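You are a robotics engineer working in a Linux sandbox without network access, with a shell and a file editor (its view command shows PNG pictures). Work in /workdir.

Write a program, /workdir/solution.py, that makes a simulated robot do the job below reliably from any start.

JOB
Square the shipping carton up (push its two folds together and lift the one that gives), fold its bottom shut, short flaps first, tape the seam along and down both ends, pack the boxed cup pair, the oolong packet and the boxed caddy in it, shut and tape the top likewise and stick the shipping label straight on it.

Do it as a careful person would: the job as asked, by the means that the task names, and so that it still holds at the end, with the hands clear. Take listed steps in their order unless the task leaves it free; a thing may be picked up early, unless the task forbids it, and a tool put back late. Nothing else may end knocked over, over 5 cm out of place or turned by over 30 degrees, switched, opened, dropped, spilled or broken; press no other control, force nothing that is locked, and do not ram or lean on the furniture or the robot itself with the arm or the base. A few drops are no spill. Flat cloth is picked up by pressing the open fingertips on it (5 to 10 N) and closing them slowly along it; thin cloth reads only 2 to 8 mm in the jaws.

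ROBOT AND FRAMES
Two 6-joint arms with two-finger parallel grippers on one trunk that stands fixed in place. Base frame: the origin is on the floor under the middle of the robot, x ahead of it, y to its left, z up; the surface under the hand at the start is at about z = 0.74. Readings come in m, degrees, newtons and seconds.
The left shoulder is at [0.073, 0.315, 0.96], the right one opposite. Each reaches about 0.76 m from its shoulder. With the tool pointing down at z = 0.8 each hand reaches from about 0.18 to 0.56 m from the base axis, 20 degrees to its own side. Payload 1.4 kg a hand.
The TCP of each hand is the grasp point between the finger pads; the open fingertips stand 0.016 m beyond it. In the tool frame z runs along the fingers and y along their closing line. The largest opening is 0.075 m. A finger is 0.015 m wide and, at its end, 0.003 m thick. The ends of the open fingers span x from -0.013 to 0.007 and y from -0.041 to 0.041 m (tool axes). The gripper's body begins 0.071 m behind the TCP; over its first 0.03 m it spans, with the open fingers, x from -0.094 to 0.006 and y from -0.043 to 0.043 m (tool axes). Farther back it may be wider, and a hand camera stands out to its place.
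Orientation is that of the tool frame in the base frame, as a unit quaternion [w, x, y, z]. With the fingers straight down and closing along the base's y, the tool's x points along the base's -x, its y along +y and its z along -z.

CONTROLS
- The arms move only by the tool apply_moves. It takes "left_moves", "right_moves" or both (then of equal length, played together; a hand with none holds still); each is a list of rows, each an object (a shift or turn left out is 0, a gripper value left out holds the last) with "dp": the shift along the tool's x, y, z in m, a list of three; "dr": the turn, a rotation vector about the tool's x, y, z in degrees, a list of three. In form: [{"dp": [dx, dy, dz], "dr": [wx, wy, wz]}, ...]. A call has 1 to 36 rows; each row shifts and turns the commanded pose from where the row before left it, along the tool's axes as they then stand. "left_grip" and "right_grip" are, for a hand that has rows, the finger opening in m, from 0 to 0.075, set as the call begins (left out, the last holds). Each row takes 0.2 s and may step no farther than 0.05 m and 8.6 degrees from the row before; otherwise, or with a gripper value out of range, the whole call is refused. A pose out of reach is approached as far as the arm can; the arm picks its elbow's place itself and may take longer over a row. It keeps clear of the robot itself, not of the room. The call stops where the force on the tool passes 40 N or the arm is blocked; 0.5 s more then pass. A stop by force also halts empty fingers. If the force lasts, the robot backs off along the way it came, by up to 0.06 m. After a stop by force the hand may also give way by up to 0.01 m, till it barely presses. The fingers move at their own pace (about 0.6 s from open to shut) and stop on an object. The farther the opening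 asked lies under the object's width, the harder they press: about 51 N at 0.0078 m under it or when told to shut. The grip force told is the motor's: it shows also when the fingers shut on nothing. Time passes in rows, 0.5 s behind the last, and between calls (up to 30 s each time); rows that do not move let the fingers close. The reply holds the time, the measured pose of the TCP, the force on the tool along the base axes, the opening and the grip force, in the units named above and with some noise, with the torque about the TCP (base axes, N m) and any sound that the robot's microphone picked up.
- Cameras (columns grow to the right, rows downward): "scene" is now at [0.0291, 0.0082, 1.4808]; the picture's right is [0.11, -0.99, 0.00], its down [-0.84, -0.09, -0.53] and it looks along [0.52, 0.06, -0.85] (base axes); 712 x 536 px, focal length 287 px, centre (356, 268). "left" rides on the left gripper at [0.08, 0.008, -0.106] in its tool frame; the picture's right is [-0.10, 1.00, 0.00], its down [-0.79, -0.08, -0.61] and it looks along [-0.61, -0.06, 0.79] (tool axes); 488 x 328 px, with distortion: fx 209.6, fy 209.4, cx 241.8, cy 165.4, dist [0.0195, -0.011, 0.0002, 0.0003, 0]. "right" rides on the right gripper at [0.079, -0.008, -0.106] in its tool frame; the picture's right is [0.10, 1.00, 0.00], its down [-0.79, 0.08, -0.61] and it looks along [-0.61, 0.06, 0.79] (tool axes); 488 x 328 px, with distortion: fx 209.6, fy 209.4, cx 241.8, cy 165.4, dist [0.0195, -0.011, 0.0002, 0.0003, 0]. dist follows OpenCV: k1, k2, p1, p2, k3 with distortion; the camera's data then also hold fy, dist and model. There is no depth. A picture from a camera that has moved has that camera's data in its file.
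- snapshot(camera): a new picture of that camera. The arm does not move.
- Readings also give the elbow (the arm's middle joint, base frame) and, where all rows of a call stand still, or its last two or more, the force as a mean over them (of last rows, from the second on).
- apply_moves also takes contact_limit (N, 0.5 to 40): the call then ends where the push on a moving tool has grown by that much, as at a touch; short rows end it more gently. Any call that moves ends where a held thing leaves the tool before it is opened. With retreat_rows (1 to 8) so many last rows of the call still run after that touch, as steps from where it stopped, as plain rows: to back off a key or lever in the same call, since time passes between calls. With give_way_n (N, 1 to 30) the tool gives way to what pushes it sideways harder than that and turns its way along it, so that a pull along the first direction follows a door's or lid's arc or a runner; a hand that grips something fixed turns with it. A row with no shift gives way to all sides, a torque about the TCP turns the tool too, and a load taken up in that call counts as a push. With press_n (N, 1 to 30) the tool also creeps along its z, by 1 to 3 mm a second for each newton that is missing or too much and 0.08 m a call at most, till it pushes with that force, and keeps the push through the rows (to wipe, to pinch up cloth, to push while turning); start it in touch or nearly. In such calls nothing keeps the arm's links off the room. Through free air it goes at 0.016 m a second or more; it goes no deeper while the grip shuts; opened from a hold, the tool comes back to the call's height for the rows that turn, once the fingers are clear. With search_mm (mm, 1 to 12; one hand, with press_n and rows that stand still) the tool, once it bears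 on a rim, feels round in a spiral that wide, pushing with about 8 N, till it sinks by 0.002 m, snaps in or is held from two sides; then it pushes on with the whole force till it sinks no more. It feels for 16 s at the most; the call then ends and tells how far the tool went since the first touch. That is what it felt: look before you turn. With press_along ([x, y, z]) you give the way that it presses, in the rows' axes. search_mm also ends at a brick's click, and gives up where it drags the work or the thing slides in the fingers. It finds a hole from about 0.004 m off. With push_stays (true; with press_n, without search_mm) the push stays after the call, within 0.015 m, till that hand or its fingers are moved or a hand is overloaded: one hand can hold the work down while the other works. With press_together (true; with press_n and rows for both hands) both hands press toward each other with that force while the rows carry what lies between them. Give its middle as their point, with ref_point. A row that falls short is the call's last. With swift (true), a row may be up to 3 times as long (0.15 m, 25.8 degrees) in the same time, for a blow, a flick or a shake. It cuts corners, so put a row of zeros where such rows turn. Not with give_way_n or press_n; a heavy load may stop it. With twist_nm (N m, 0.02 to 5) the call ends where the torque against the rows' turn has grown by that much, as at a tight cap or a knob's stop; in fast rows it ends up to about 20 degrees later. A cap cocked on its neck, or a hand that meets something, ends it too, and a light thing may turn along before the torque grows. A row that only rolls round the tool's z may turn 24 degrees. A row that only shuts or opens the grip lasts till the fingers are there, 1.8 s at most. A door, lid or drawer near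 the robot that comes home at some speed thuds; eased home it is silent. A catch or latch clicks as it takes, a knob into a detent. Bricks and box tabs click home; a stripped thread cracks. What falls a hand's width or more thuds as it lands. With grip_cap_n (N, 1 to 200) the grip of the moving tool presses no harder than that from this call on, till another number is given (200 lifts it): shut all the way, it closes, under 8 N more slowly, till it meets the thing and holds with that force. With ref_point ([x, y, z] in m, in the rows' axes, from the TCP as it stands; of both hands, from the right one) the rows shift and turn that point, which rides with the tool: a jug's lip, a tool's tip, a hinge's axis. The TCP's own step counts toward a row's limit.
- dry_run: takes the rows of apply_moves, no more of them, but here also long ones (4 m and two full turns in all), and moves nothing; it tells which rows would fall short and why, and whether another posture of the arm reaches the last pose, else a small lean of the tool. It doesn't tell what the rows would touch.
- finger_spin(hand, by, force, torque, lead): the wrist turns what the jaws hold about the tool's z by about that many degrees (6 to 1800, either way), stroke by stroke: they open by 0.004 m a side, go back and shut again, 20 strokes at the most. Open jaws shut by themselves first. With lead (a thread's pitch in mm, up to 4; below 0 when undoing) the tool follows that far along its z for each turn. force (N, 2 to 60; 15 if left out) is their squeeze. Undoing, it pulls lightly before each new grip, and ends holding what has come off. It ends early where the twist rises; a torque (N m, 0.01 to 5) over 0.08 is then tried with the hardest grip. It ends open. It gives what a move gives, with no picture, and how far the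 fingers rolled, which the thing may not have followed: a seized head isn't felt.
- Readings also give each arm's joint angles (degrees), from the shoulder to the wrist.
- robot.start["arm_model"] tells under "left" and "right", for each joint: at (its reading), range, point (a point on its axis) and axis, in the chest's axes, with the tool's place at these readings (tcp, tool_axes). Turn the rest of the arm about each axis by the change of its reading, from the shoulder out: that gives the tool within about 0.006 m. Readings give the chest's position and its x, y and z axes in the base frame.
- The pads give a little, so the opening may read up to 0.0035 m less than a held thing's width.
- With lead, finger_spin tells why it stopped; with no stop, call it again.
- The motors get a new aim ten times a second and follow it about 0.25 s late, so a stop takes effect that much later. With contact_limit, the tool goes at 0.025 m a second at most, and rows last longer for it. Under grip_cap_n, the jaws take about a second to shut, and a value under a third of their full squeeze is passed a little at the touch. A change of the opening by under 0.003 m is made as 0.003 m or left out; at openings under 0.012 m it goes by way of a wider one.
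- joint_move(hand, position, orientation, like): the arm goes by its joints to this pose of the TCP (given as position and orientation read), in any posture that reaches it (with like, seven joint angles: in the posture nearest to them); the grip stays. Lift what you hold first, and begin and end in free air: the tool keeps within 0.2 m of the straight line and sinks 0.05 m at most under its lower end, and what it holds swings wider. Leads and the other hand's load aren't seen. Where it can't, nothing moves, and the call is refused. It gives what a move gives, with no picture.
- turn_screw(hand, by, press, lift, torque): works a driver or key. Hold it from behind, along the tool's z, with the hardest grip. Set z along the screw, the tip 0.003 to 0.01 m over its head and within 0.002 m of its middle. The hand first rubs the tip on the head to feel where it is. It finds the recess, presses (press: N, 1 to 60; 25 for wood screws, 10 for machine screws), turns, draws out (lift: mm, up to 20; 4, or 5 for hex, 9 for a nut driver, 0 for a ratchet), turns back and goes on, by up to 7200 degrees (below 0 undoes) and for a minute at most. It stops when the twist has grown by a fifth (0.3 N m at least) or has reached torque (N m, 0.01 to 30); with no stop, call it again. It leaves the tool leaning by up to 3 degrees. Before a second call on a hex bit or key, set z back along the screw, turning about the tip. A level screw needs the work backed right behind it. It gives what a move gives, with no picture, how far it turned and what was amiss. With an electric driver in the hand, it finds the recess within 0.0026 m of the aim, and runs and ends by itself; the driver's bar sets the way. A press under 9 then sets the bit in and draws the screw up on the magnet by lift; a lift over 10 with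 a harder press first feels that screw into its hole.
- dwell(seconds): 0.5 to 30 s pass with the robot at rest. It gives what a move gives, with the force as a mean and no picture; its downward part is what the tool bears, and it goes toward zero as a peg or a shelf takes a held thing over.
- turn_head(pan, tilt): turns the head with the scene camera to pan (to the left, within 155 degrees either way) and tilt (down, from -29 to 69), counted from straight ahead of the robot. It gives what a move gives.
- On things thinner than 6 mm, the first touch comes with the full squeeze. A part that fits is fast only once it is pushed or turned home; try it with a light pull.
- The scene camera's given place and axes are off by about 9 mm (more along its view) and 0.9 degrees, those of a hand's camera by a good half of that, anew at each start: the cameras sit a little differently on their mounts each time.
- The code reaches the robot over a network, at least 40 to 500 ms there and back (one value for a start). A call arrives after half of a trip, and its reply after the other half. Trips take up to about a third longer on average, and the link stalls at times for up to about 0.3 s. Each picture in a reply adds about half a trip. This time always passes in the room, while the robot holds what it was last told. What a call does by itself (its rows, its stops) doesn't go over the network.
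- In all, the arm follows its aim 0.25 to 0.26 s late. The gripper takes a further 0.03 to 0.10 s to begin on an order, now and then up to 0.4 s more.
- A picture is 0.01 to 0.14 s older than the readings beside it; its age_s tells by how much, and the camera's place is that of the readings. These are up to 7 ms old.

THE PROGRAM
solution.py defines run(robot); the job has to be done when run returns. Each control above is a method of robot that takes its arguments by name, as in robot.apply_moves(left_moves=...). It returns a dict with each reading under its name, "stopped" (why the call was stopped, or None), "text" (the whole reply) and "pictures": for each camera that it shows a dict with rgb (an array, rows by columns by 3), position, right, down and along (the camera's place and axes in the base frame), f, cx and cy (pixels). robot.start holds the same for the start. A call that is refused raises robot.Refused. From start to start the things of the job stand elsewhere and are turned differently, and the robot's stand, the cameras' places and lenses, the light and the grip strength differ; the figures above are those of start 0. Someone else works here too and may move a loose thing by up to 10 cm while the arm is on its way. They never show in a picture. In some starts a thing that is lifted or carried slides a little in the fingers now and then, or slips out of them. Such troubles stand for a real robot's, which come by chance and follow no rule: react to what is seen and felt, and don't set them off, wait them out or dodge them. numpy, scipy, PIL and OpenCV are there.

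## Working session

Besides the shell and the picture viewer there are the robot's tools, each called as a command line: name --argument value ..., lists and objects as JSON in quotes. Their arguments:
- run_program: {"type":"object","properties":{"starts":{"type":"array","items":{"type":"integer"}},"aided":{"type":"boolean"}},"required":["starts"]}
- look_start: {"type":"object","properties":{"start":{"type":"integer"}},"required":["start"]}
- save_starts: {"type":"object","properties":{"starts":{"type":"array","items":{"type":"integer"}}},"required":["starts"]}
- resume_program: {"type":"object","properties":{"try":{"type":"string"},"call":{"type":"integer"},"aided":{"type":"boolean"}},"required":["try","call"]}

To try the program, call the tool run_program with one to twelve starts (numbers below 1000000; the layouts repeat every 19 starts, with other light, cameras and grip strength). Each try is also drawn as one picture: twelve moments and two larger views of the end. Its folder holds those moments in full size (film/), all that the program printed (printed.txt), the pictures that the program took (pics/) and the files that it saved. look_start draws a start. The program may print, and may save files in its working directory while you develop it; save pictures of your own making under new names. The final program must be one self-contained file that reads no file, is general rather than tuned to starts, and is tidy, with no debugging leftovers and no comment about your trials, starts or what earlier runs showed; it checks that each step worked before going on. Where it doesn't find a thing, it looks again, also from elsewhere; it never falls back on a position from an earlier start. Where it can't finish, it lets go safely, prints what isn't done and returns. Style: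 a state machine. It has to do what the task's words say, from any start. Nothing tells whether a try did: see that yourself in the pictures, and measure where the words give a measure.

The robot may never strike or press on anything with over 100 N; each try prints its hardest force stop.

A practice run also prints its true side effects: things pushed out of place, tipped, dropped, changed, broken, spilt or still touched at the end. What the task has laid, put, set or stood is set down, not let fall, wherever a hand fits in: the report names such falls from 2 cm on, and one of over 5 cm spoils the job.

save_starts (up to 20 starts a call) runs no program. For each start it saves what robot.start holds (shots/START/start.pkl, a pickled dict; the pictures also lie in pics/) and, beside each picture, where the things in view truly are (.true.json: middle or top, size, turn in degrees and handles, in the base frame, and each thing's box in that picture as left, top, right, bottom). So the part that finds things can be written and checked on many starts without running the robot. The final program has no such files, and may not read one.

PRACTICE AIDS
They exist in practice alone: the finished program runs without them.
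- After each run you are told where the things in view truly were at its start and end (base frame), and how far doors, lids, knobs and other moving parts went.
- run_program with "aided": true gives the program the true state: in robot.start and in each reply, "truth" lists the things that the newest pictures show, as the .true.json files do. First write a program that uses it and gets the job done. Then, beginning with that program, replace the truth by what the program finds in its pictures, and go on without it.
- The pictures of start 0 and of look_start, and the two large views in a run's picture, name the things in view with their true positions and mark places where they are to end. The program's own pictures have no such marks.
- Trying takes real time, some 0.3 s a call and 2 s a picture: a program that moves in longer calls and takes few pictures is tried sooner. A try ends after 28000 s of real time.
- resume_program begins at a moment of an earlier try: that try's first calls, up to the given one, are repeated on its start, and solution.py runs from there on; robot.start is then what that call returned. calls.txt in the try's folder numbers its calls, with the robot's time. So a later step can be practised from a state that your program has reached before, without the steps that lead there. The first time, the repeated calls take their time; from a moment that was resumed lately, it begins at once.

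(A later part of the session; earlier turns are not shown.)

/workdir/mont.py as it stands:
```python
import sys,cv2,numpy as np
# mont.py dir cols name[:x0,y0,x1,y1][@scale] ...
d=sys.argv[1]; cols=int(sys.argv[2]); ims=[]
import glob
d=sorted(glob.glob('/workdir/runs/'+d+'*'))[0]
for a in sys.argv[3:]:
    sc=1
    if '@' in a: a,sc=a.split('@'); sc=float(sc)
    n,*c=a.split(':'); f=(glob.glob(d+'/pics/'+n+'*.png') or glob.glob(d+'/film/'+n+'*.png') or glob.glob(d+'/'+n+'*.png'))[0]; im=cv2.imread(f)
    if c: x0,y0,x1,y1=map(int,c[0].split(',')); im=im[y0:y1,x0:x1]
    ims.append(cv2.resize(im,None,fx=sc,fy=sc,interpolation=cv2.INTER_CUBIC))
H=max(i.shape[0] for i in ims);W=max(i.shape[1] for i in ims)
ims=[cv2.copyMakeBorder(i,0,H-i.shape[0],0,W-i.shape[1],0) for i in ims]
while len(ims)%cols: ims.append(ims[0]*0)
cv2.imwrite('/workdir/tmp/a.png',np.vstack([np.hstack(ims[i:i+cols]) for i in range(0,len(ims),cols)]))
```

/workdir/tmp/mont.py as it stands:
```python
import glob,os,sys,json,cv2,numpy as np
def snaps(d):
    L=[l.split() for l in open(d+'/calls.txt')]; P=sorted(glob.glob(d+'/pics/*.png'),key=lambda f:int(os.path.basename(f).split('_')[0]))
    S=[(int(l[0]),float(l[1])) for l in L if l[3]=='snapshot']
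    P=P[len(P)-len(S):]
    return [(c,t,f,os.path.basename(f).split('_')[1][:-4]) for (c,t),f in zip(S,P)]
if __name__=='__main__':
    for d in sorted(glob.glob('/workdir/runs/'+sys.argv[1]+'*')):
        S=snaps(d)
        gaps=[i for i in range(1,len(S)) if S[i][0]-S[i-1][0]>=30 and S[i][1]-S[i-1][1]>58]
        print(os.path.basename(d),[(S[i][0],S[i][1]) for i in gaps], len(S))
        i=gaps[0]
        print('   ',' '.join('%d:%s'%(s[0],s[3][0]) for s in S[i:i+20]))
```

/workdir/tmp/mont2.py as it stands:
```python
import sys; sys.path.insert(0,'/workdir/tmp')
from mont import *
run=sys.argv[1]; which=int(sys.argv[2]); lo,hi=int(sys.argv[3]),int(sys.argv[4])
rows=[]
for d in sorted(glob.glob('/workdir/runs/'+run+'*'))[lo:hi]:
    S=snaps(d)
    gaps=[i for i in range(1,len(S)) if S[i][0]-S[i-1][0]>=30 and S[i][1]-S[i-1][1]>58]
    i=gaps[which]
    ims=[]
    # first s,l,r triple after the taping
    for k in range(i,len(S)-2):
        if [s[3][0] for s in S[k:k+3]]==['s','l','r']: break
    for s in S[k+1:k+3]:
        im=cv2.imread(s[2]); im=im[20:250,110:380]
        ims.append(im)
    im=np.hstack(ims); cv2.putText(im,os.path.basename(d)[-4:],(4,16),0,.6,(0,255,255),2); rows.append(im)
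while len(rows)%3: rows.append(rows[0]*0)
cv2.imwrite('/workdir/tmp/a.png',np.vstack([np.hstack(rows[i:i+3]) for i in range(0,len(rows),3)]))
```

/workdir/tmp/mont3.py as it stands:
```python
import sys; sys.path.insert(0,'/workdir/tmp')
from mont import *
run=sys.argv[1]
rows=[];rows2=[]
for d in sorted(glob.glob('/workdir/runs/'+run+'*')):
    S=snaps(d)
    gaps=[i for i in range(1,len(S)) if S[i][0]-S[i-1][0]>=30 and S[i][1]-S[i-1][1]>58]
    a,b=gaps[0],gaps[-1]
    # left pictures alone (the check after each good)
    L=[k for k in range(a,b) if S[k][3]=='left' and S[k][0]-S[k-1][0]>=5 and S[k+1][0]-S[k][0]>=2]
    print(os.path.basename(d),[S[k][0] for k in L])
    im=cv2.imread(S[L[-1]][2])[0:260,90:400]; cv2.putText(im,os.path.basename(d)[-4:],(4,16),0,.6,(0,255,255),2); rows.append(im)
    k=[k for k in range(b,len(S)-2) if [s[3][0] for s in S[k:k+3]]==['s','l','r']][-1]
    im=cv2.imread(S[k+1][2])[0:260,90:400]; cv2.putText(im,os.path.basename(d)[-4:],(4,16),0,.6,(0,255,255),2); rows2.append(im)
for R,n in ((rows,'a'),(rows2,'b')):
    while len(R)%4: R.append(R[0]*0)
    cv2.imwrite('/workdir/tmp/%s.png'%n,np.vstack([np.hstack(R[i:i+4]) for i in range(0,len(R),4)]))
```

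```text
truly, at the end (base frame, m): shipping carton middle [0.45, -0.073, 0.79], turned -87.0 degrees; shipping label middle [0.344, -0.076, 0.84], turned 2.0 degrees; tasting cup middle [0.22, -0.5, 0.754], turned 90.0 degrees; tasting cup middle [0.14, -0.5, 0.754], turned 90.0 degrees; millstone lid middle [0.245, 0.51, 0.752], turned 90.0 degrees; tasting cup middle [0.3, -0.5, 0.754], turned 90.0 degrees; tasting cup middle [0.22, -0.58, 0.754], turned 90.0 degrees; millstone bowl middle [0.375, 0.524, 0.771], turned -30.0 degrees; red tape gun middle [0.349, -0.296, 0.769], turned 0.0 degrees; tasting cup middle [0.14, -0.58, 0.754], turned 90.0 degrees; infuser basket middle [0.235, 0.6, 0.758], turned 90.0 degrees; tasting cup middle [0.3, -0.58, 0.754], turned 90.0 degrees; little teapot middle [0.389, -0.544, 0.765], turned -82.0 degrees; shipping carton right wall middle [0.384, -0.181, 0.79], turned to 87.4 degrees (shut 90.0, open 0.0); shipping carton right top flap middle [0.381, -0.146, 0.834], turned to 89.8 degrees (shut 90.0, open 0.0); crank handle middle [0.235, 0.679, 0.77], turned 90.0 degrees
truly, parts that move: shipping carton back wall turns from 90 (shut) to 0 (open) degrees: 178 at the start, 45 to 178 on the way, 92.6 at the end; shipping carton back bottom flap turns from 90 (shut) to 0 (open) degrees: 0 at the start, -0.1 to 90.3 on the way, 90 at the end; shipping carton front bottom flap turns from 90 (shut) to 0 (open) degrees: 0 at the start, 0 to 90.3 on the way, 90 at the end; shipping carton left wall turns from 90 (shut) to 0 (open) degrees: 2 at the start, 2 to 135 on the way, 87.4 at the end; shipping carton back top flap turns from 90 (shut) to 0 (open) degrees: 0 at the start, 0 to 90.3 on the way, 90.1 at the end; shipping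 carton left bottom flap turns from 90 (shut) to 0 (open) degrees: 0 at the start, 0 to 106.7 on the way, 89.7 at the end; shipping carton front top flap turns from 90 (shut) to 0 (open) degrees: 0 at the start, -4.5 to 90.3 on the way, 90.1 at the end; shipping carton left top flap turns from 90 (shut) to 0 (open) degrees: 0 at the start, 0 to 101.4 on the way, 89.8 at the end
the carton is packed, taped and labelled
```

```bash
cd /workdir; mkdir -p tmp/hide; sed -i "s#sorted(glob.glob('/workdir/runs/'+run+'\*'))#[x for x in sorted(glob.glob('/workdir/runs/'+run+'*')) if 'taped and labelled' in open(x+'/printed.txt').read()]#" tmp/mont2.py tmp/mont3.py; python3 tmp/mont2.py 103 0 0 12; cp tmp/a.png tmp/c.png; python3 tmp/mont2.py 103 -1 0 12; cp tmp/a.png tmp/d.png; python3 tmp/mont3.py 103; python3 - <<'EOF'
import cv2,numpy as np
c,d=cv2.imread('/workdir/tmp/c.png'),cv2.imread('/workdir/tmp/d.png')
cv2.imwrite('/workdir/tmp/c.png',cv2.resize(np.vstack([c,d]),None,fx=.75,fy=.75,interpolation=cv2.INTER_AREA))
a,b=cv2.imread('/workdir/tmp/a.png'),cv2.imread('/workdir/tmp/b.png')
cv2.imwrite('/workdir/tmp/a.png',cv2.resize(np.vstack([a,b]),None,fx=.85,fy=.85,interpolation=cv2.INTER_AREA))
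EOF
```

```text
103_start1012 [470, 494, 569]
103_start1013 [625, 649, 696]
103_start1015 [567, 591, 615]
103_start1016 [504, 528, 552]
103_start1017 [431, 478, 525]
103_start1018 [557, 604, 653]
103_start1019 [611, 635, 712]
103_start1020 [649, 722, 746]
103_start1021 [525, 549, 623]
103_start1022 [639, 663, 735]
103_start1023 [477, 501, 525]
```

View /workdir/tmp/c.png

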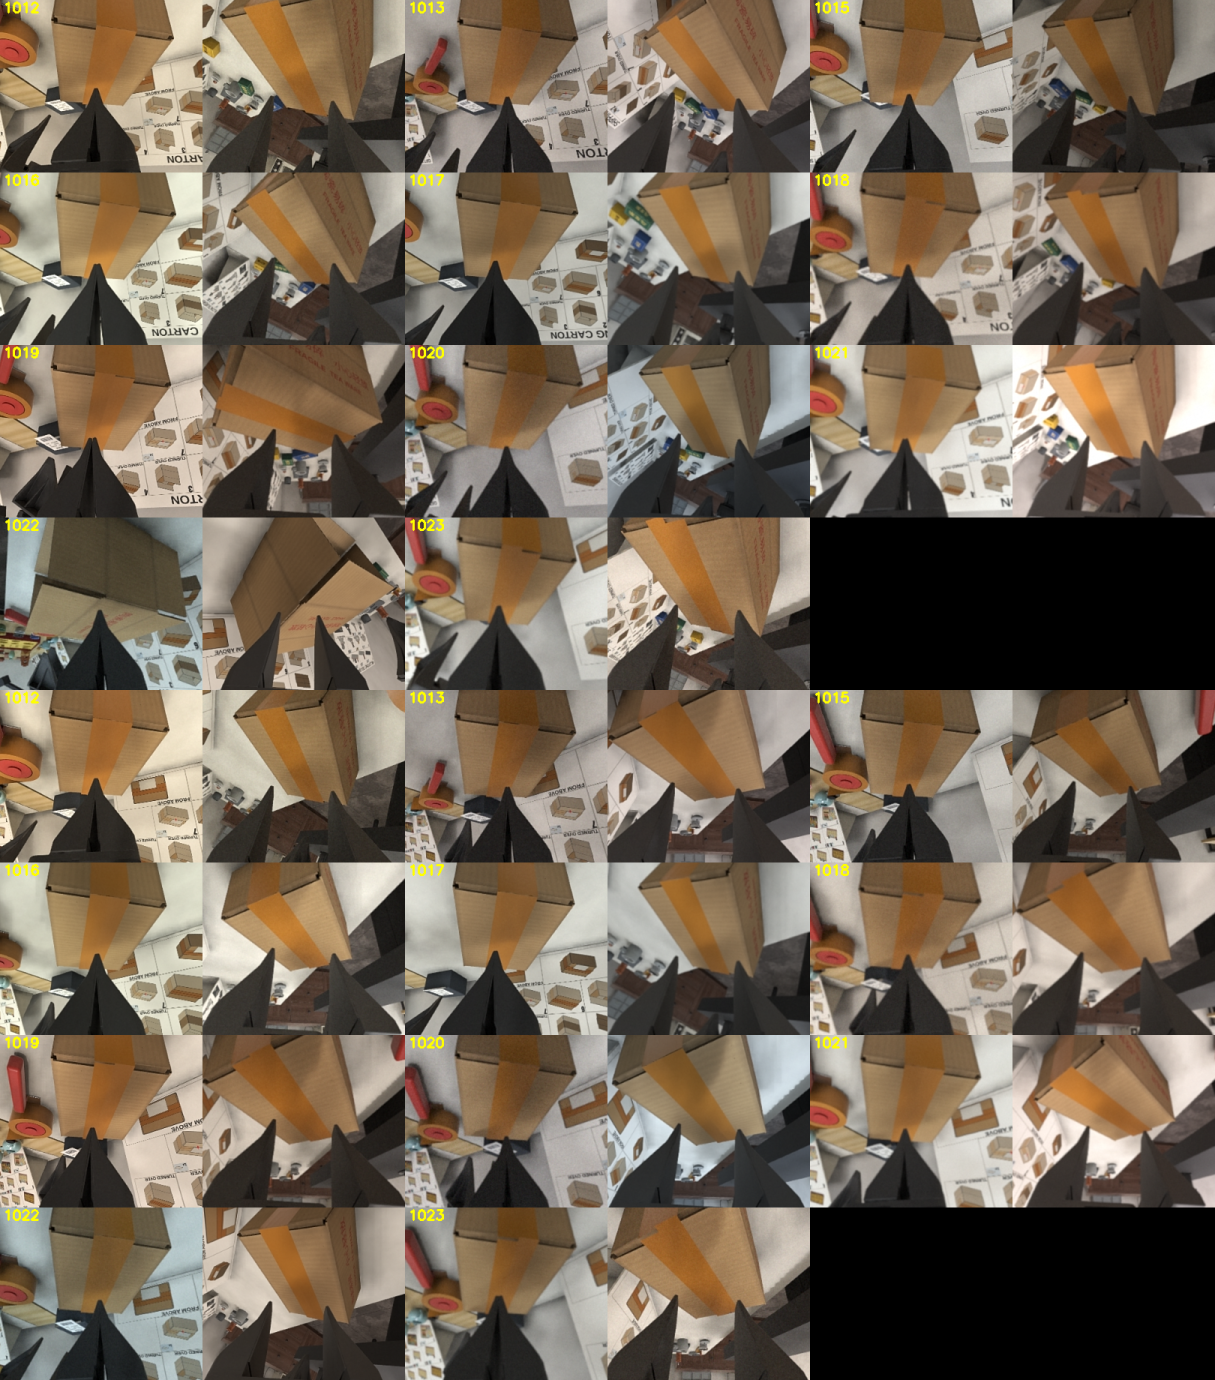

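View /workdir/tmp/a.png

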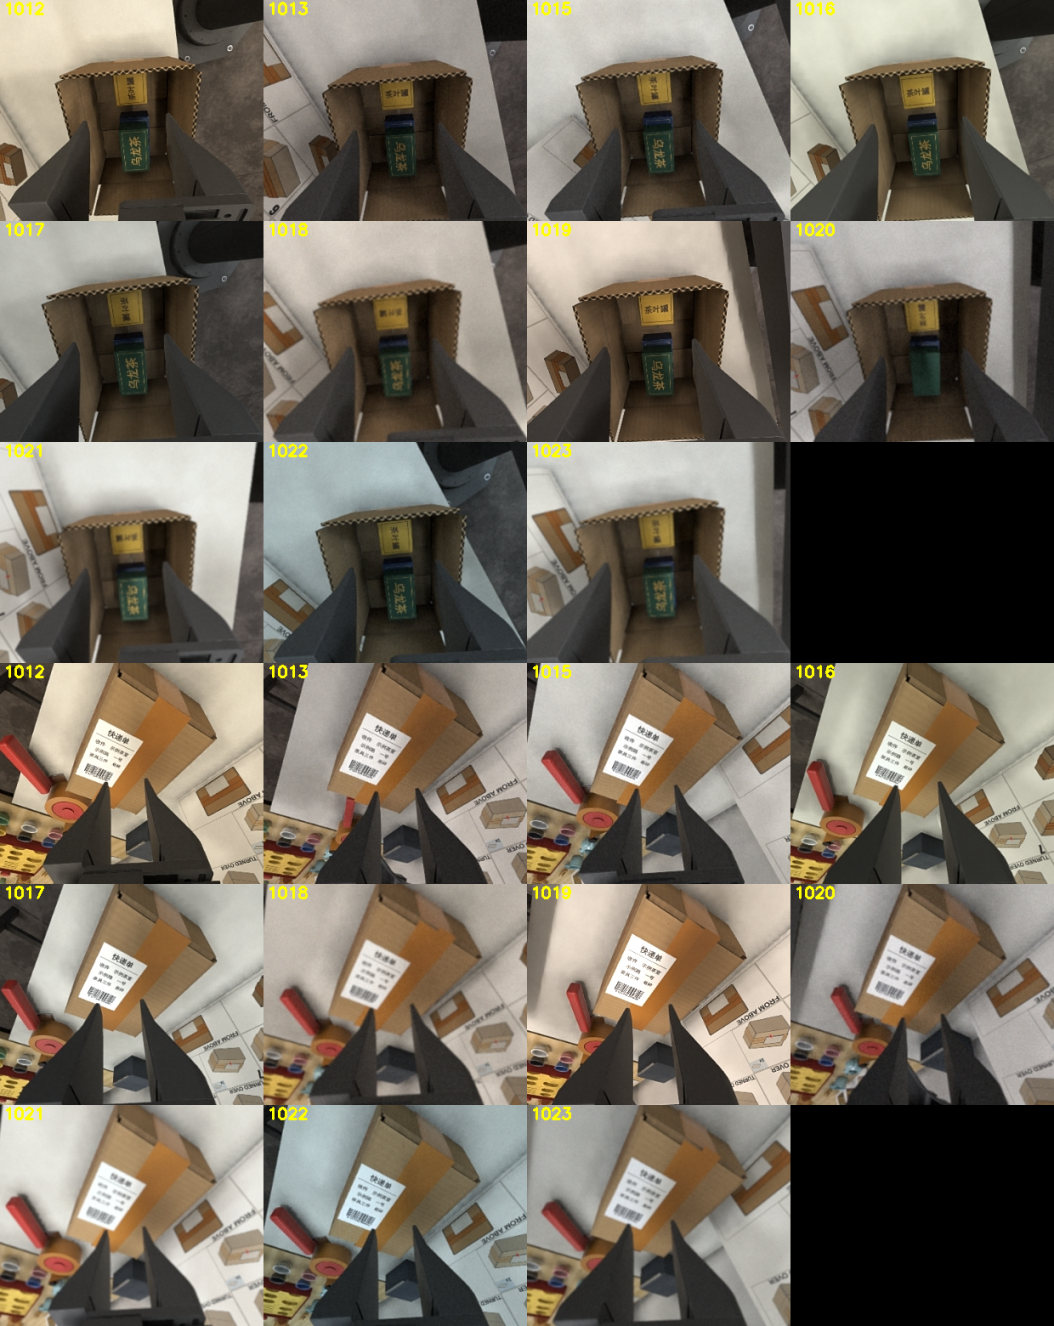

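View /workdir/runs/103_start1014/film.png

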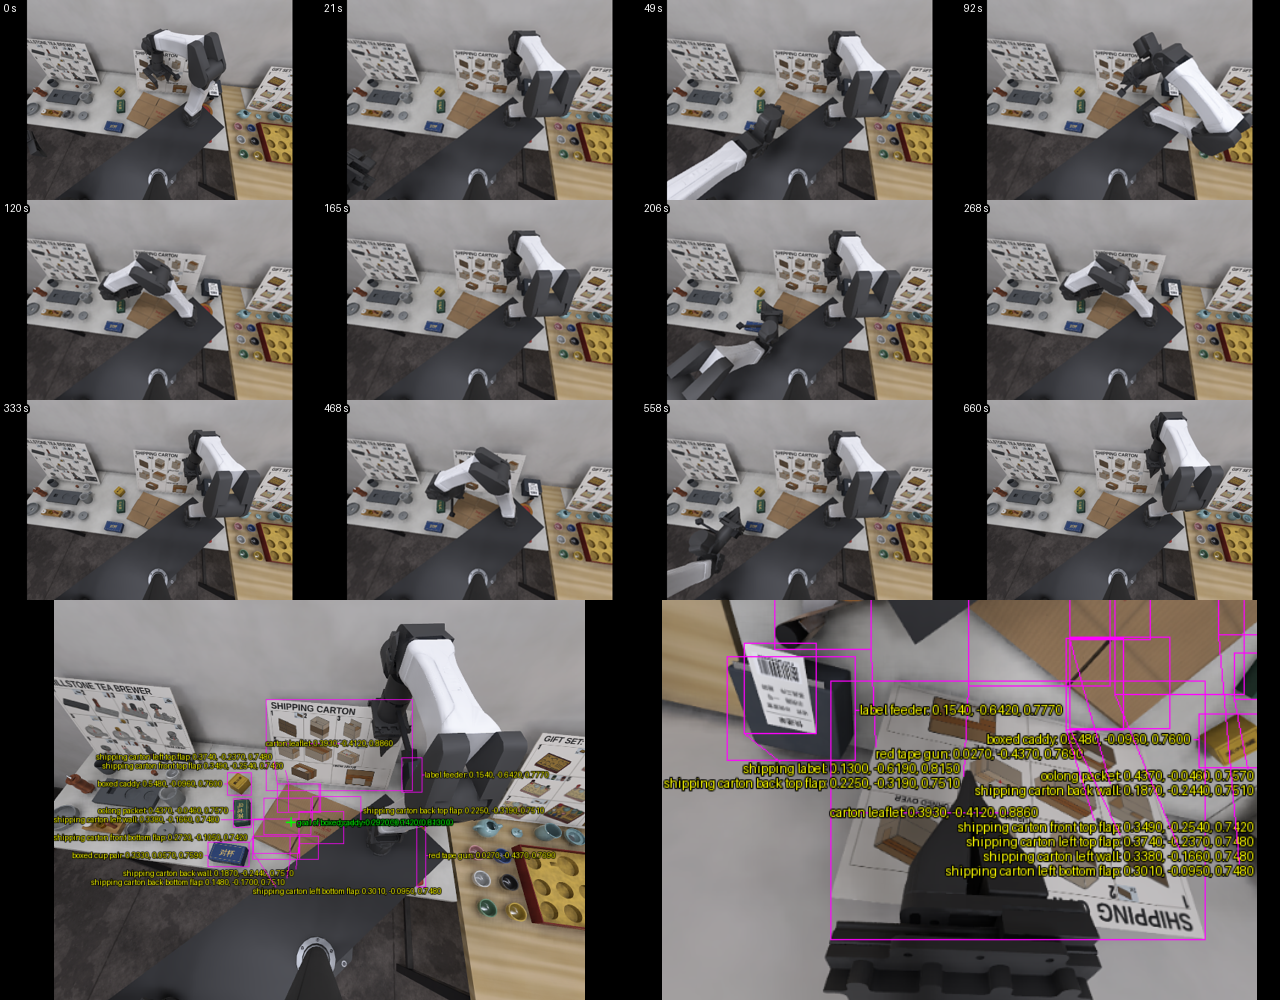

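```bash
cd /workdir; python3 tmp/mont.py 103_start1022; python3 tmp/mont2.py 103_start1022 -2 0 12; python3 -c "
import cv2; a=cv2.imread('/workdir/tmp/a.png'); cv2.imwrite('/workdir/tmp/a.png',a[:,:540])"; cat m.sh; cat src/p5_bench.py src/p7_plan.py; ls; ls shots | head -40
```

```text
103_start1022 [(173, 345.3), (373, 697.4), (882, 1559.2)] 291
    173:s 174:l 175:r 177:s 179:s 180:l 194:s 195:s 197:s 198:l 205:s 206:l 208:s 209:l 215:s 216:l 218:s 219:l 220:r 235:s
#!/bin/bash
cd /workdir; echo "$@" | tr ' ' '\n' | xargs -P2 -I{} sh -c 'OMP_NUM_THREADS=1 python3 mock3.py {} > tmp/m{}.txt 2>&1'; for k in "$@"; do cat tmp/m$k.txt | cut -c1-1000; done

# ---------------------------------------------------------------- the map of the bench

CLUTTER_TOP = TABLE + .075


def cells(points):
    return tuple(np.clip(np.round((points[..., :2] - MAP_CORNER) / CELL).astype(int), 0, np.subtract(MAP_SIZE, 1)).T)


def patch_areas(mask):
    """For each cell of a mask on the map, the area of the patch that it belongs to."""
    labels, _ = ndimage.label(mask)
    return np.bincount(labels.ravel())[labels] * CELL ** 2


def boards(points):
    """Boxes round the upright boards (the leaflets) among points."""
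    points = points[(points[:, 2] > CLUTTER_TOP + .015) & (points[:, 2] < 1.1)]
    _, groups = connected_components(np.linalg.norm(points[:, None, :2] - points[:, :2], axis=2) < .07)
    for group in (points[groups == k] for k in np.flatnonzero(np.bincount(groups) >= 10)):
        for limit in (.03, .012, .006):
            middle = group.mean(0)
            normal = np.linalg.svd(group - middle, full_matrices=False)[2][2]
            group = group[abs((group - middle) @ normal) <= max(limit, np.median(abs((group - middle) @ normal)))]
        normal *= np.sign(normal[:2] @ middle[:2])
        R = Rz(heading(normal)) @ Ry(-math.degrees(math.asin(normal[2])))
        if R[2, 2] > .8:
            along, up = (group - middle) @ R[:, 1], (vec(TABLE, 1.04) - middle[2]) / R[2, 2]
            yield box((middle, R), (-.003, along.min() - .02, up[0]), (.05, along.max() + .02, up[1]))


class Bench:
    """The table, what stands fast on it, and the things of the job."""

    def __init__(self, eyes, views, points):
        self.things, scene = {}, views[0]
        for name in ('tape gun', *GOODS, 'carton', 'label feeder'):
            found = (self.search(name, view) for view in views)
            self.things[name] = next(filter(None, found), None)
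            if self.things[name] is None:
                raise Setback(f'the {name} is nowhere to be seen')
        F = self.levelling(views)
        eyes.reframe(F, views)
        for name, thing in self.things.items():
            self.things[name] = fit(thing, views, thing.on_table(20, 15), self.others(name), .015)
        back = frame(*self.things['label feeder'].pose[0][:2], self.find_table(scene), TABLE)
        self.fixed = [box(back, (.1, -2, -1), (.3, 2, 1)), *boards(F[0] + points @ F[1].T)]
        self.find_clutter(scene)
        self.fixed += [self.further_leaflet(back), *label_on(self.things['label feeder']).boxes()]

    def others(self, *names):
        """The things that may hide the named ones."""
        return [thing for name, thing in self.things.items()
                if thing and name not in names and not (name == 'carton' and thing.flat)]

    def search(self, name, view):
        others = self.others(name)
        if name in GOODS:
            return find_good(name, view, others)
        return {'carton': find_carton, 'tape gun': find_gun, 'label feeder': find_feeder}[name](view, others)

    def levelling(self, views):
        """The change of frame that puts the things' feet on a level table."""
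        rows, errors = [], []
        for name, thing in self.things.items():
            found = fit(thing, views, np.r_[20, 20, 20, thing.on_table(0, 15)[3:]], self.others(name))
            x, y, _ = np.vstack(found.solids()).mean(0)
            weight = found.match * (.3 if name == 'label feeder' else 1)
            rows.append(weight * vec(1, y, .45 - x))
            errors.append(weight * (thing.pose[0][2] - found.pose[0][2]))
        rows = np.array(rows)
        lift, *turn = np.linalg.solve(rows.T @ rows + np.diag((.002, .002, .002)), rows.T @ errors)
        R, pivot = rotmat(np.degrees((*turn, 0))), vec(.45, 0, TABLE)
        return pivot + (0, 0, lift) - R @ pivot, R

    def find_table(self, scene):
        """Map how far inside the white table's edge each cell lies, up to the feeder.  Gives the table's heading."""
        place, R = self.things['label feeder'].pose
        white = (top_view(scene, tinted(scene, 'white') * ~scene.hidden) > .5) & ((GRID - place[:2]) @ R[:2, 0] < 0)
        white = ndimage.binary_opening(white, iterations=2)
        covered = top_view(scene, scene.cover([s for thing in self.things.values() for s in thing.solids()])) > .5
        labels, _ = ndimage.label(white | ndimage.binary_dilation(covered, iterations=6))
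        white &= labels == labels[cells(self.things['carton'].pose[0])]
        hull = cv2.convexHull(np.argwhere(white)[:, ::-1].astype(np.int32))
        table = cv2.fillConvexPoly(np.zeros(MAP_SIZE, np.uint8), hull, 1)
        self.inside = (ndimage.distance_transform_edt(table) - ndimage.distance_transform_edt(1 - table)) * CELL
        slopes = np.dstack(np.gradient(ndimage.gaussian_filter(self.inside, 8))) / CELL
        return heading(slopes[(abs(self.inside) < .05) & (slopes @ R[:2, 0] > .98)].sum(0) + R[:2, 0])

    def find_clutter(self, scene):
        """How far each cell of the map lies from things that are no part of the job, on the table or beside it."""
        grey = (scene.rgb / scene.white).mean(2).astype(np.float32)
        rough = cv2.morphologyEx(cv2.GaussianBlur(grey, (0, 0), .8), cv2.MORPH_GRADIENT, np.ones((3, 3))) > .085
        bare = (tinted(scene, 'white') > .6) | (grey > .5) & (tinted(scene, 'card') > .5)
        known = scene.cover([corners(b) for b in self.room().boxes[1:] + [PLATE]])
        strange, unseen = (top_view(scene, image & ~ndimage.binary_dilation(known, iterations=6)) > .5
                           for image in (rough | ~bare, scene.hidden))
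        slope = np.abs(np.gradient(self.inside))
        beside = slope[1] > .5 * slope[0]
        clutter = (strange | unseen) & ((self.inside > .015) | beside & (self.inside < -.025)) | unseen & beside
        clutter = ndimage.binary_closing(clutter, iterations=2)
        clutter = ndimage.binary_opening(clutter | (patch_areas(~clutter) < .004))
        clutter &= patch_areas(clutter) > .0008
        self.free = ndimage.distance_transform_edt(~clutter) * CELL

    def further_leaflet(self, back):
        """The cameras see little of the wall to the left of the carton's own leaflet, so another is assumed to lean there."""
        ends = [((corners(board) - back[0]) @ back[1][:, 1]).max() for board in self.fixed[1:]
                if np.linalg.norm(board[0] - self.things['carton'].pose[0]) < .45]
        return box(on(back, (vec(-.03, 0, 0), Ry(16))), (0, min(ends, default=-.07) + .15, 0), (.05, 2, .31))

    def clutter_distance(self, points):
        return np.hypot(self.free[cells(points)], np.maximum(points[:, 2] - CLUTTER_TOP, 0))

    def room(self, *without):
        """All obstacles but the table, without some things."""
        things = [thing for name, thing in self.things.items() if thing and name not in without]
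        return Room(self.fixed + [b for thing in things for b in thing.boxes()], self.clutter_distance)

# ---------------------------------------------------------------- planning
# A plan is judged by its needs.  Each is a dict of poses by hand that the arms must take at once, a thing that their
# links must then keep clear of, an array of balls that must be free, a number, or further needs with a room of their
# own.  Its ease is 0 if it only just works and 1 if it has good margins.

EASIEST = 1.3
SITES = [(x, y) for x in np.arange(.3, .56, .015) for y in np.arange(-.2, .19, .015)]


def carton_pose(site, turns):
    return on(raised(site, MIDDLE[turns]), (np.zeros(3), Ry(90 * turns - 90)))


def packing_grips(good):
    """The grips that leave room for the hand inside the carton."""
    return [from_above(good, turn, *PACKING[good.name][3:], .005) for turn in good.grip_turns]


def plain_grips(thing, awkward=True):
    """Grips by which a thing can be moved over the table, each with a cost.  Awkward ones are askew or off its middle."""
    if thing.name == 'tape gun':
        roll, finger = Room(thing.at(BASE).boxes()[:3]), FINGER + (0, .025, 0, 0)
        grips = [(.004 * abs(tilt - 15) + 2 * abs(along + .22) + 25 * rise, (vec(along, .033, rise - .006), pointing(0, tilt)))
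                 for tilt in range(-10, 36, 5) for along in (-.24, -.228, -.21) for rise in (0, .005)]
        return [(cost, grip) for cost, grip in grips if roll.gap(placed(grip, finger)) > 0]
    return [(.004 * abs(tilt) + .025 * abs(skew) + .6 * abs(aside), from_above(thing, turn + skew, tilt, aside * thing.half[0]))
            for tilt in range(-18, 55, 9) for turn in thing.grip_turns for skew in (0, -12, 12)[:1 + 2 * awkward]
            for aside in (0, -.45, .45)[:1 + 2 * awkward]]


class Planner:
    """Chooses places and poses that the arms reach well and without touching anything."""

    def __init__(self, eyes, bench):
        self.arms, self.eyes, self.bench = eyes.arms, eyes, bench
        self.movable = set(GOODS)              # the goods that a plan may count on moving aside

    def work_room(self, *without):
        return self.bench.room('carton', *self.movable, *without)

    def moment(self, poses, room, width, work):
        """The ease of poses that the arms take at once, and the balls that cover the arms then."""
        ease, groups = 9, []
        for h, pose in poses.items():
            q, margin = self.arms[h].ik(pose)
            if margin < 0:
                return margin / 6, []
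            groups.append(np.vstack(self.arms[h].ball_groups(q, width)))
            ease = min(ease, margin / 6, room.gap(groups[-1]) / .02, BODY.gap(groups[-1][5:]) / .012)
            if work:
                ease = min(ease, work.gap(groups[-1][:11]) / .01)
        if len(groups) == 2:
            ease = min(ease, ball_gap(groups[0][:11], groups[1]) / .015, ball_gap(groups[0], groups[1][:11]) / .015)
        return ease, groups

    def judge(self, needs, room, width=.03, floor=-9):
        """The ease of a plan (or of as much of it as shows it to be below floor), and the space that it takes."""
        least, space, work = EASIEST, [], None
        for need in needs:
            if isinstance(need, Thing):
                work = Room(need.boxes())
                continue
            if isinstance(need, dict):
                (ease, balls), work = self.moment(need, room, width, work), None
            elif isinstance(need, np.ndarray):
                ease, balls = min(room.gap(need), BODY.gap(need)) / .015, [need]
                ease -= ease < 0
            elif isinstance(need, tuple):
                ease, *balls = self.judge(*need, width, floor)
            else:
                ease, balls = need, []
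            least, space = min(least, ease, .7 + .3 * ease), space + balls
            if least <= floor:
                break
        return least, np.vstack(space or [np.zeros((0, 4))])

    def choose(self, options, needs, room, width=.03, penalty=None):
        """The best of the options (cost, choice), and its ease."""
        best = -9, None, -9
        for cost, choice in sorted(options, key=lambda option: option[0]):
            if EASIEST - cost <= best[0]:
                break
            floor = best[0] + cost
            ease, space = self.judge(needs(choice), room, width, floor)
            if ease > floor and (worth := ease - cost - (penalty(space) if penalty else 0)) > best[0]:
                best = worth, choice, ease
        return best[1:]

    def footing(self, points):
        """How safely points lie over the table."""
        return self.bench.inside[cells(points)].min() / .02

    def in_the_way(self, space):
        """The goods on the table that lie in some space."""
        return [name for name in GOODS if name in self.movable and self.bench.things[name]
                and Room(self.bench.things[name].boxes()).gap(space) < .02]

    def site(self, needs, here, yaws, room=None):
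        """The best place for the carton: near where it is, with a heading early in yaws, and with few goods to move."""
        options = [(.1 + .03 * k + .7 * math.hypot(x - here[0][0], y - here[0][1]), frame(x, y, yaw))
                   for k, yaw in enumerate(yaws) for x, y in SITES]
        return self.choose(options, needs, room or self.work_room(), penalty=lambda space: .1 * len(self.in_the_way(space)))

    def grip(self, hand, name, grips, *places, room=None):
        """The best of some grips (cost, grip) on a thing where it lies and at further places."""
        pose = self.bench.things[name].pose

        def needs(grip):
            yield from ({hand: raised(on(F, grip), lift)} for F in (pose, *places) for lift in (0, .06))
            for turn in (-4, 4) * (name in GOODS):
                yield .2 + self.arms[hand].ik(raised(on(on(pose, frame(0, 0, turn)), grip), .06))[1] / 8

        return self.choose(grips, needs, room or self.bench.room(name), .075 if name in GOODS else .05)

    def plain_grip(self, hand, name, *places):
        """A grip by which a thing can be moved, and its ease; if need be, one for which the carton has to make way."""
        grips = plain_grips(self.bench.things[name])
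        grip, ease = self.grip(hand, name, grips, *places)
        return (grip, ease) if ease > .2 else self.grip(hand, name, grips, *places, room=self.bench.room(name, 'carton'))

    def packing_grip(self, name, room=None):
        return self.grip('left', name, [(0, grip) for grip in packing_grips(self.bench.things[name])], room=room)

    def inner_grip(self, name, contents):
        """A grip on a good that lies in the carton beside other contents, and its ease."""
        good = self.bench.things[name]
        grips = [(.002 * abs(tilt) + .008 * abs(skew) + 4 * abs(aside), from_above(good, turn + skew, tilt, aside, .005))
                 for turn in good.grip_turns for skew in range(-16, 17, 8) for tilt in range(-25, 16, 5)
                 for aside in vec(-.4, 0, .4) * good.half[:2].max()]
        return self.grip('left', name, grips, room=self.bench.room(name) + [b for other in contents for b in other.boxes()])

    def parking(self, good, grip, keep_free):
        """A place to which a grip can bring a good, if possible one from which it can be packed."""
        room, dots, packing = self.bench.room(good.name), good.dots(), packing_grips(good)

        def needs(F):
            body = placed(F, dots)
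            yield self.footing(body) - .3
            yield body + (0, 0, 0, .004)
            yield from ({'left': raised(on(F, grip), lift)} for lift in (0, .06))
            yield Room(good.at(F).boxes()).gap(keep_free) / .03
            yield max(.6, *(self.judge([{'left': raised(on(F, g), lift)} for lift in (0, .06)], room, .075)[0] for g in packing))

        options = [(.6 * math.hypot(x - .33, y - .55), frame(x, y, yaw, TABLE + good.half[2])) for x in np.arange(.24, .6, .02)
                   for y in np.arange(.04, .6, .02) for yaw in range(0, 360, 30)]
        place, ease = self.choose(options, needs, room, .075)
        if ease < 0:
            raise Cramped(f'there is no room to set the {good.name} down')
        return place

    def dragging(self, name, keep_free):
        """The hand's direction and the shift by which a good can be drawn to where it is easy to grip, or None for the shift."""
        good, room = self.bench.things[name], self.bench.room(name)
        dots, grips, best = good.dots(), plain_grips(good, False), (.1, None, None)
        start = min(room.gap(placed(good.pose, dots)), BODY.gap(placed(good.pose, dots)))

        def touching(R, pose):
            return [{'left': on_top(good.at(pose), R, lift)} for lift in (0, .03)]

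        def needs(shift):
            F = shifted(good.pose, shift)
            yield self.footing(placed(F, dots))
            for between in blend(good.pose, F, 4):
                yield (room.gap(placed(between, dots)) - min(start - .008, .004)) / .015
            yield from touching(R, F)
            yield self.choose(grips, lambda grip: [{'left': raised(on(F, grip), lift)} for lift in (0, .06)], room, .075)[1]
            yield max(.7, Room(good.at(F).boxes()).gap(keep_free) / .03)

        shifts = [(3 * math.hypot(x, y), vec(x, y, 0)) for x in np.arange(-.14, .13, .02) for y in np.arange(-.12, .13, .02)
                  if math.hypot(x, y) > .025]
        for azimuths in ((-20, 0, 20, 40), (-100, -80, -60, -40), (60, 80, 100)):
            R, ease = self.choose([(.004 * tilt, pointing(azimuth, tilt)) for azimuth in azimuths for tilt in range(0, 51, 10)],
                                  lambda R: touching(R, good.pose), room, 0)
            if ease > best[0]:
                shift, further = self.choose(shifts, needs, room, 0)
                best = max(best, (min(ease, further), R, shift), key=lambda option: option[0])
            if best[0] > .6:
                break
        return best[1:]

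    def gun_rests(self):
        """Places out of the carton's way where the gun can be taken by the taping grip, best first, each with its ease."""
        gun = self.bench.things['tape gun']
        (grip, _), dots = self.plain_grip('right', 'tape gun'), gun.dots()

        def needs(F):
            yield self.footing(on(F, frame(-.115, .045, 0))[0][None]) - (.5 if F is gun.pose else 1)
            for g in (TAPING_GRIP,) if F is gun.pose else (TAPING_GRIP, grip):
                yield from ({'right': raised(on(F, g), lift)} for lift in (0, .07))
            if F is not gun.pose:
                yield placed(F, dots)
                yield (self.bench.clutter_distance(placed(F, dots)).min() - .015) / .015

        def cost(F):
            return 5 * (placed(F, dots)[:, :2] @ (.6, 1)).max() + .25 * (F is not gun.pose)

        groups = [[on(frame(x, y, yaw, gun.pose[0][2]), frame(*-TAPING_GRIP[0][:2], 0)) for x in np.arange(.26, .5, .015)
                   for y in np.arange(-.42, -.15, .01)] for yaw in range(-85, -35, 7)]
        room = self.bench.room('tape gun')
        rests = [self.choose([(cost(F), F) for F in group], needs, room, .05) for group in groups + [[gun.pose]]]
        rests += [self.choose([(.1 * cost(F), F) for F in group], lambda F: itertools.chain([.2], needs(F)), room, .05)
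                  for group in groups]
        return sorted([(F, ease) for F, ease in rests if ease > -.1], key=lambda rest: cost(rest[0]) - rest[1])

    def viewpoint(self, hand, target, azimuth, elevation=30, distance=.28, **beside):
        """A pose from which a hand's camera sees a target from about the given direction, beside the other hand."""
        options = [(.012 * abs(turn) + .015 * abs(rise) + 2 * abs(further) + .002 * abs(roll),
                    (Rz(azimuth + turn) @ Ry(-elevation - rise) @ (distance + further, 0, 0), roll))
                   for turn in range(-60, 61, 15) for rise in range(-10, 41, 10) for further in (-.04, 0, .05)
                   for roll in (-60, -30, 0, 30, 60)]

        def pose_of(choice):
            return on(looking(target + choice[0], target, choice[1], 12), inverse(self.eyes.mount[hand]))

        def needs(choice):
            yield {hand: pose_of(choice)}
            for h, pose in beside.items():
                both = (self.arms[h], pose), (self.arms[hand], pose_of(choice))
                yield ball_gap(*[arm.balls(arm.ik(p)[0]) for arm, p in both]) / .03

        return pose_of(self.choose(options, needs, self.bench.room() + [TABLE_TOP], .08)[0])
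__pycache__
an.sh
build.sh
cal1.py
cal2.py
cal3.py
cal4.py
cap.py
ck.py
ctx.sh
dev.sh
e.py
e1.py
e10.py
e11.py
e12.py
e13.py
e14.py
e15.py
e16.py
e17.py
e18.py
e19.py
e2.py
e20.py
e21.py
e22.py
e23.py
e24.py
e25.py
e26.py
e27.py
e28.py
e29.py
e3.py
e30.py
e31.py
e32.py
e33.py
e34.py
e35.py
e36.py
e37.py
e38.py
e4.py
e5.py
e6.py
e7.py
e8.py
e9.py
ed.py
fit.py
fit2.py
grid.py
hc.py
keep
kin.py
last.sh
lay.py
lg.sh
lib0.py
lib1.py
lib2.py
load.py
m.sh
maps.txt
mk.sh
mock.py
mock2.py
mock3.py
mont.py
pics
po.sh
rect.py
replay.py
rt.sh
runs
sf2.py
sf3.py
sf4.py
sf5.py
sf6.py
sf7.py
sfm.py
shots
show.sh
solution.py
src
start0
t.py
tmp
why.py
0
1
10
11
12
13
14
15
16
17
18
2
3
4
5
6
7
8
9
```

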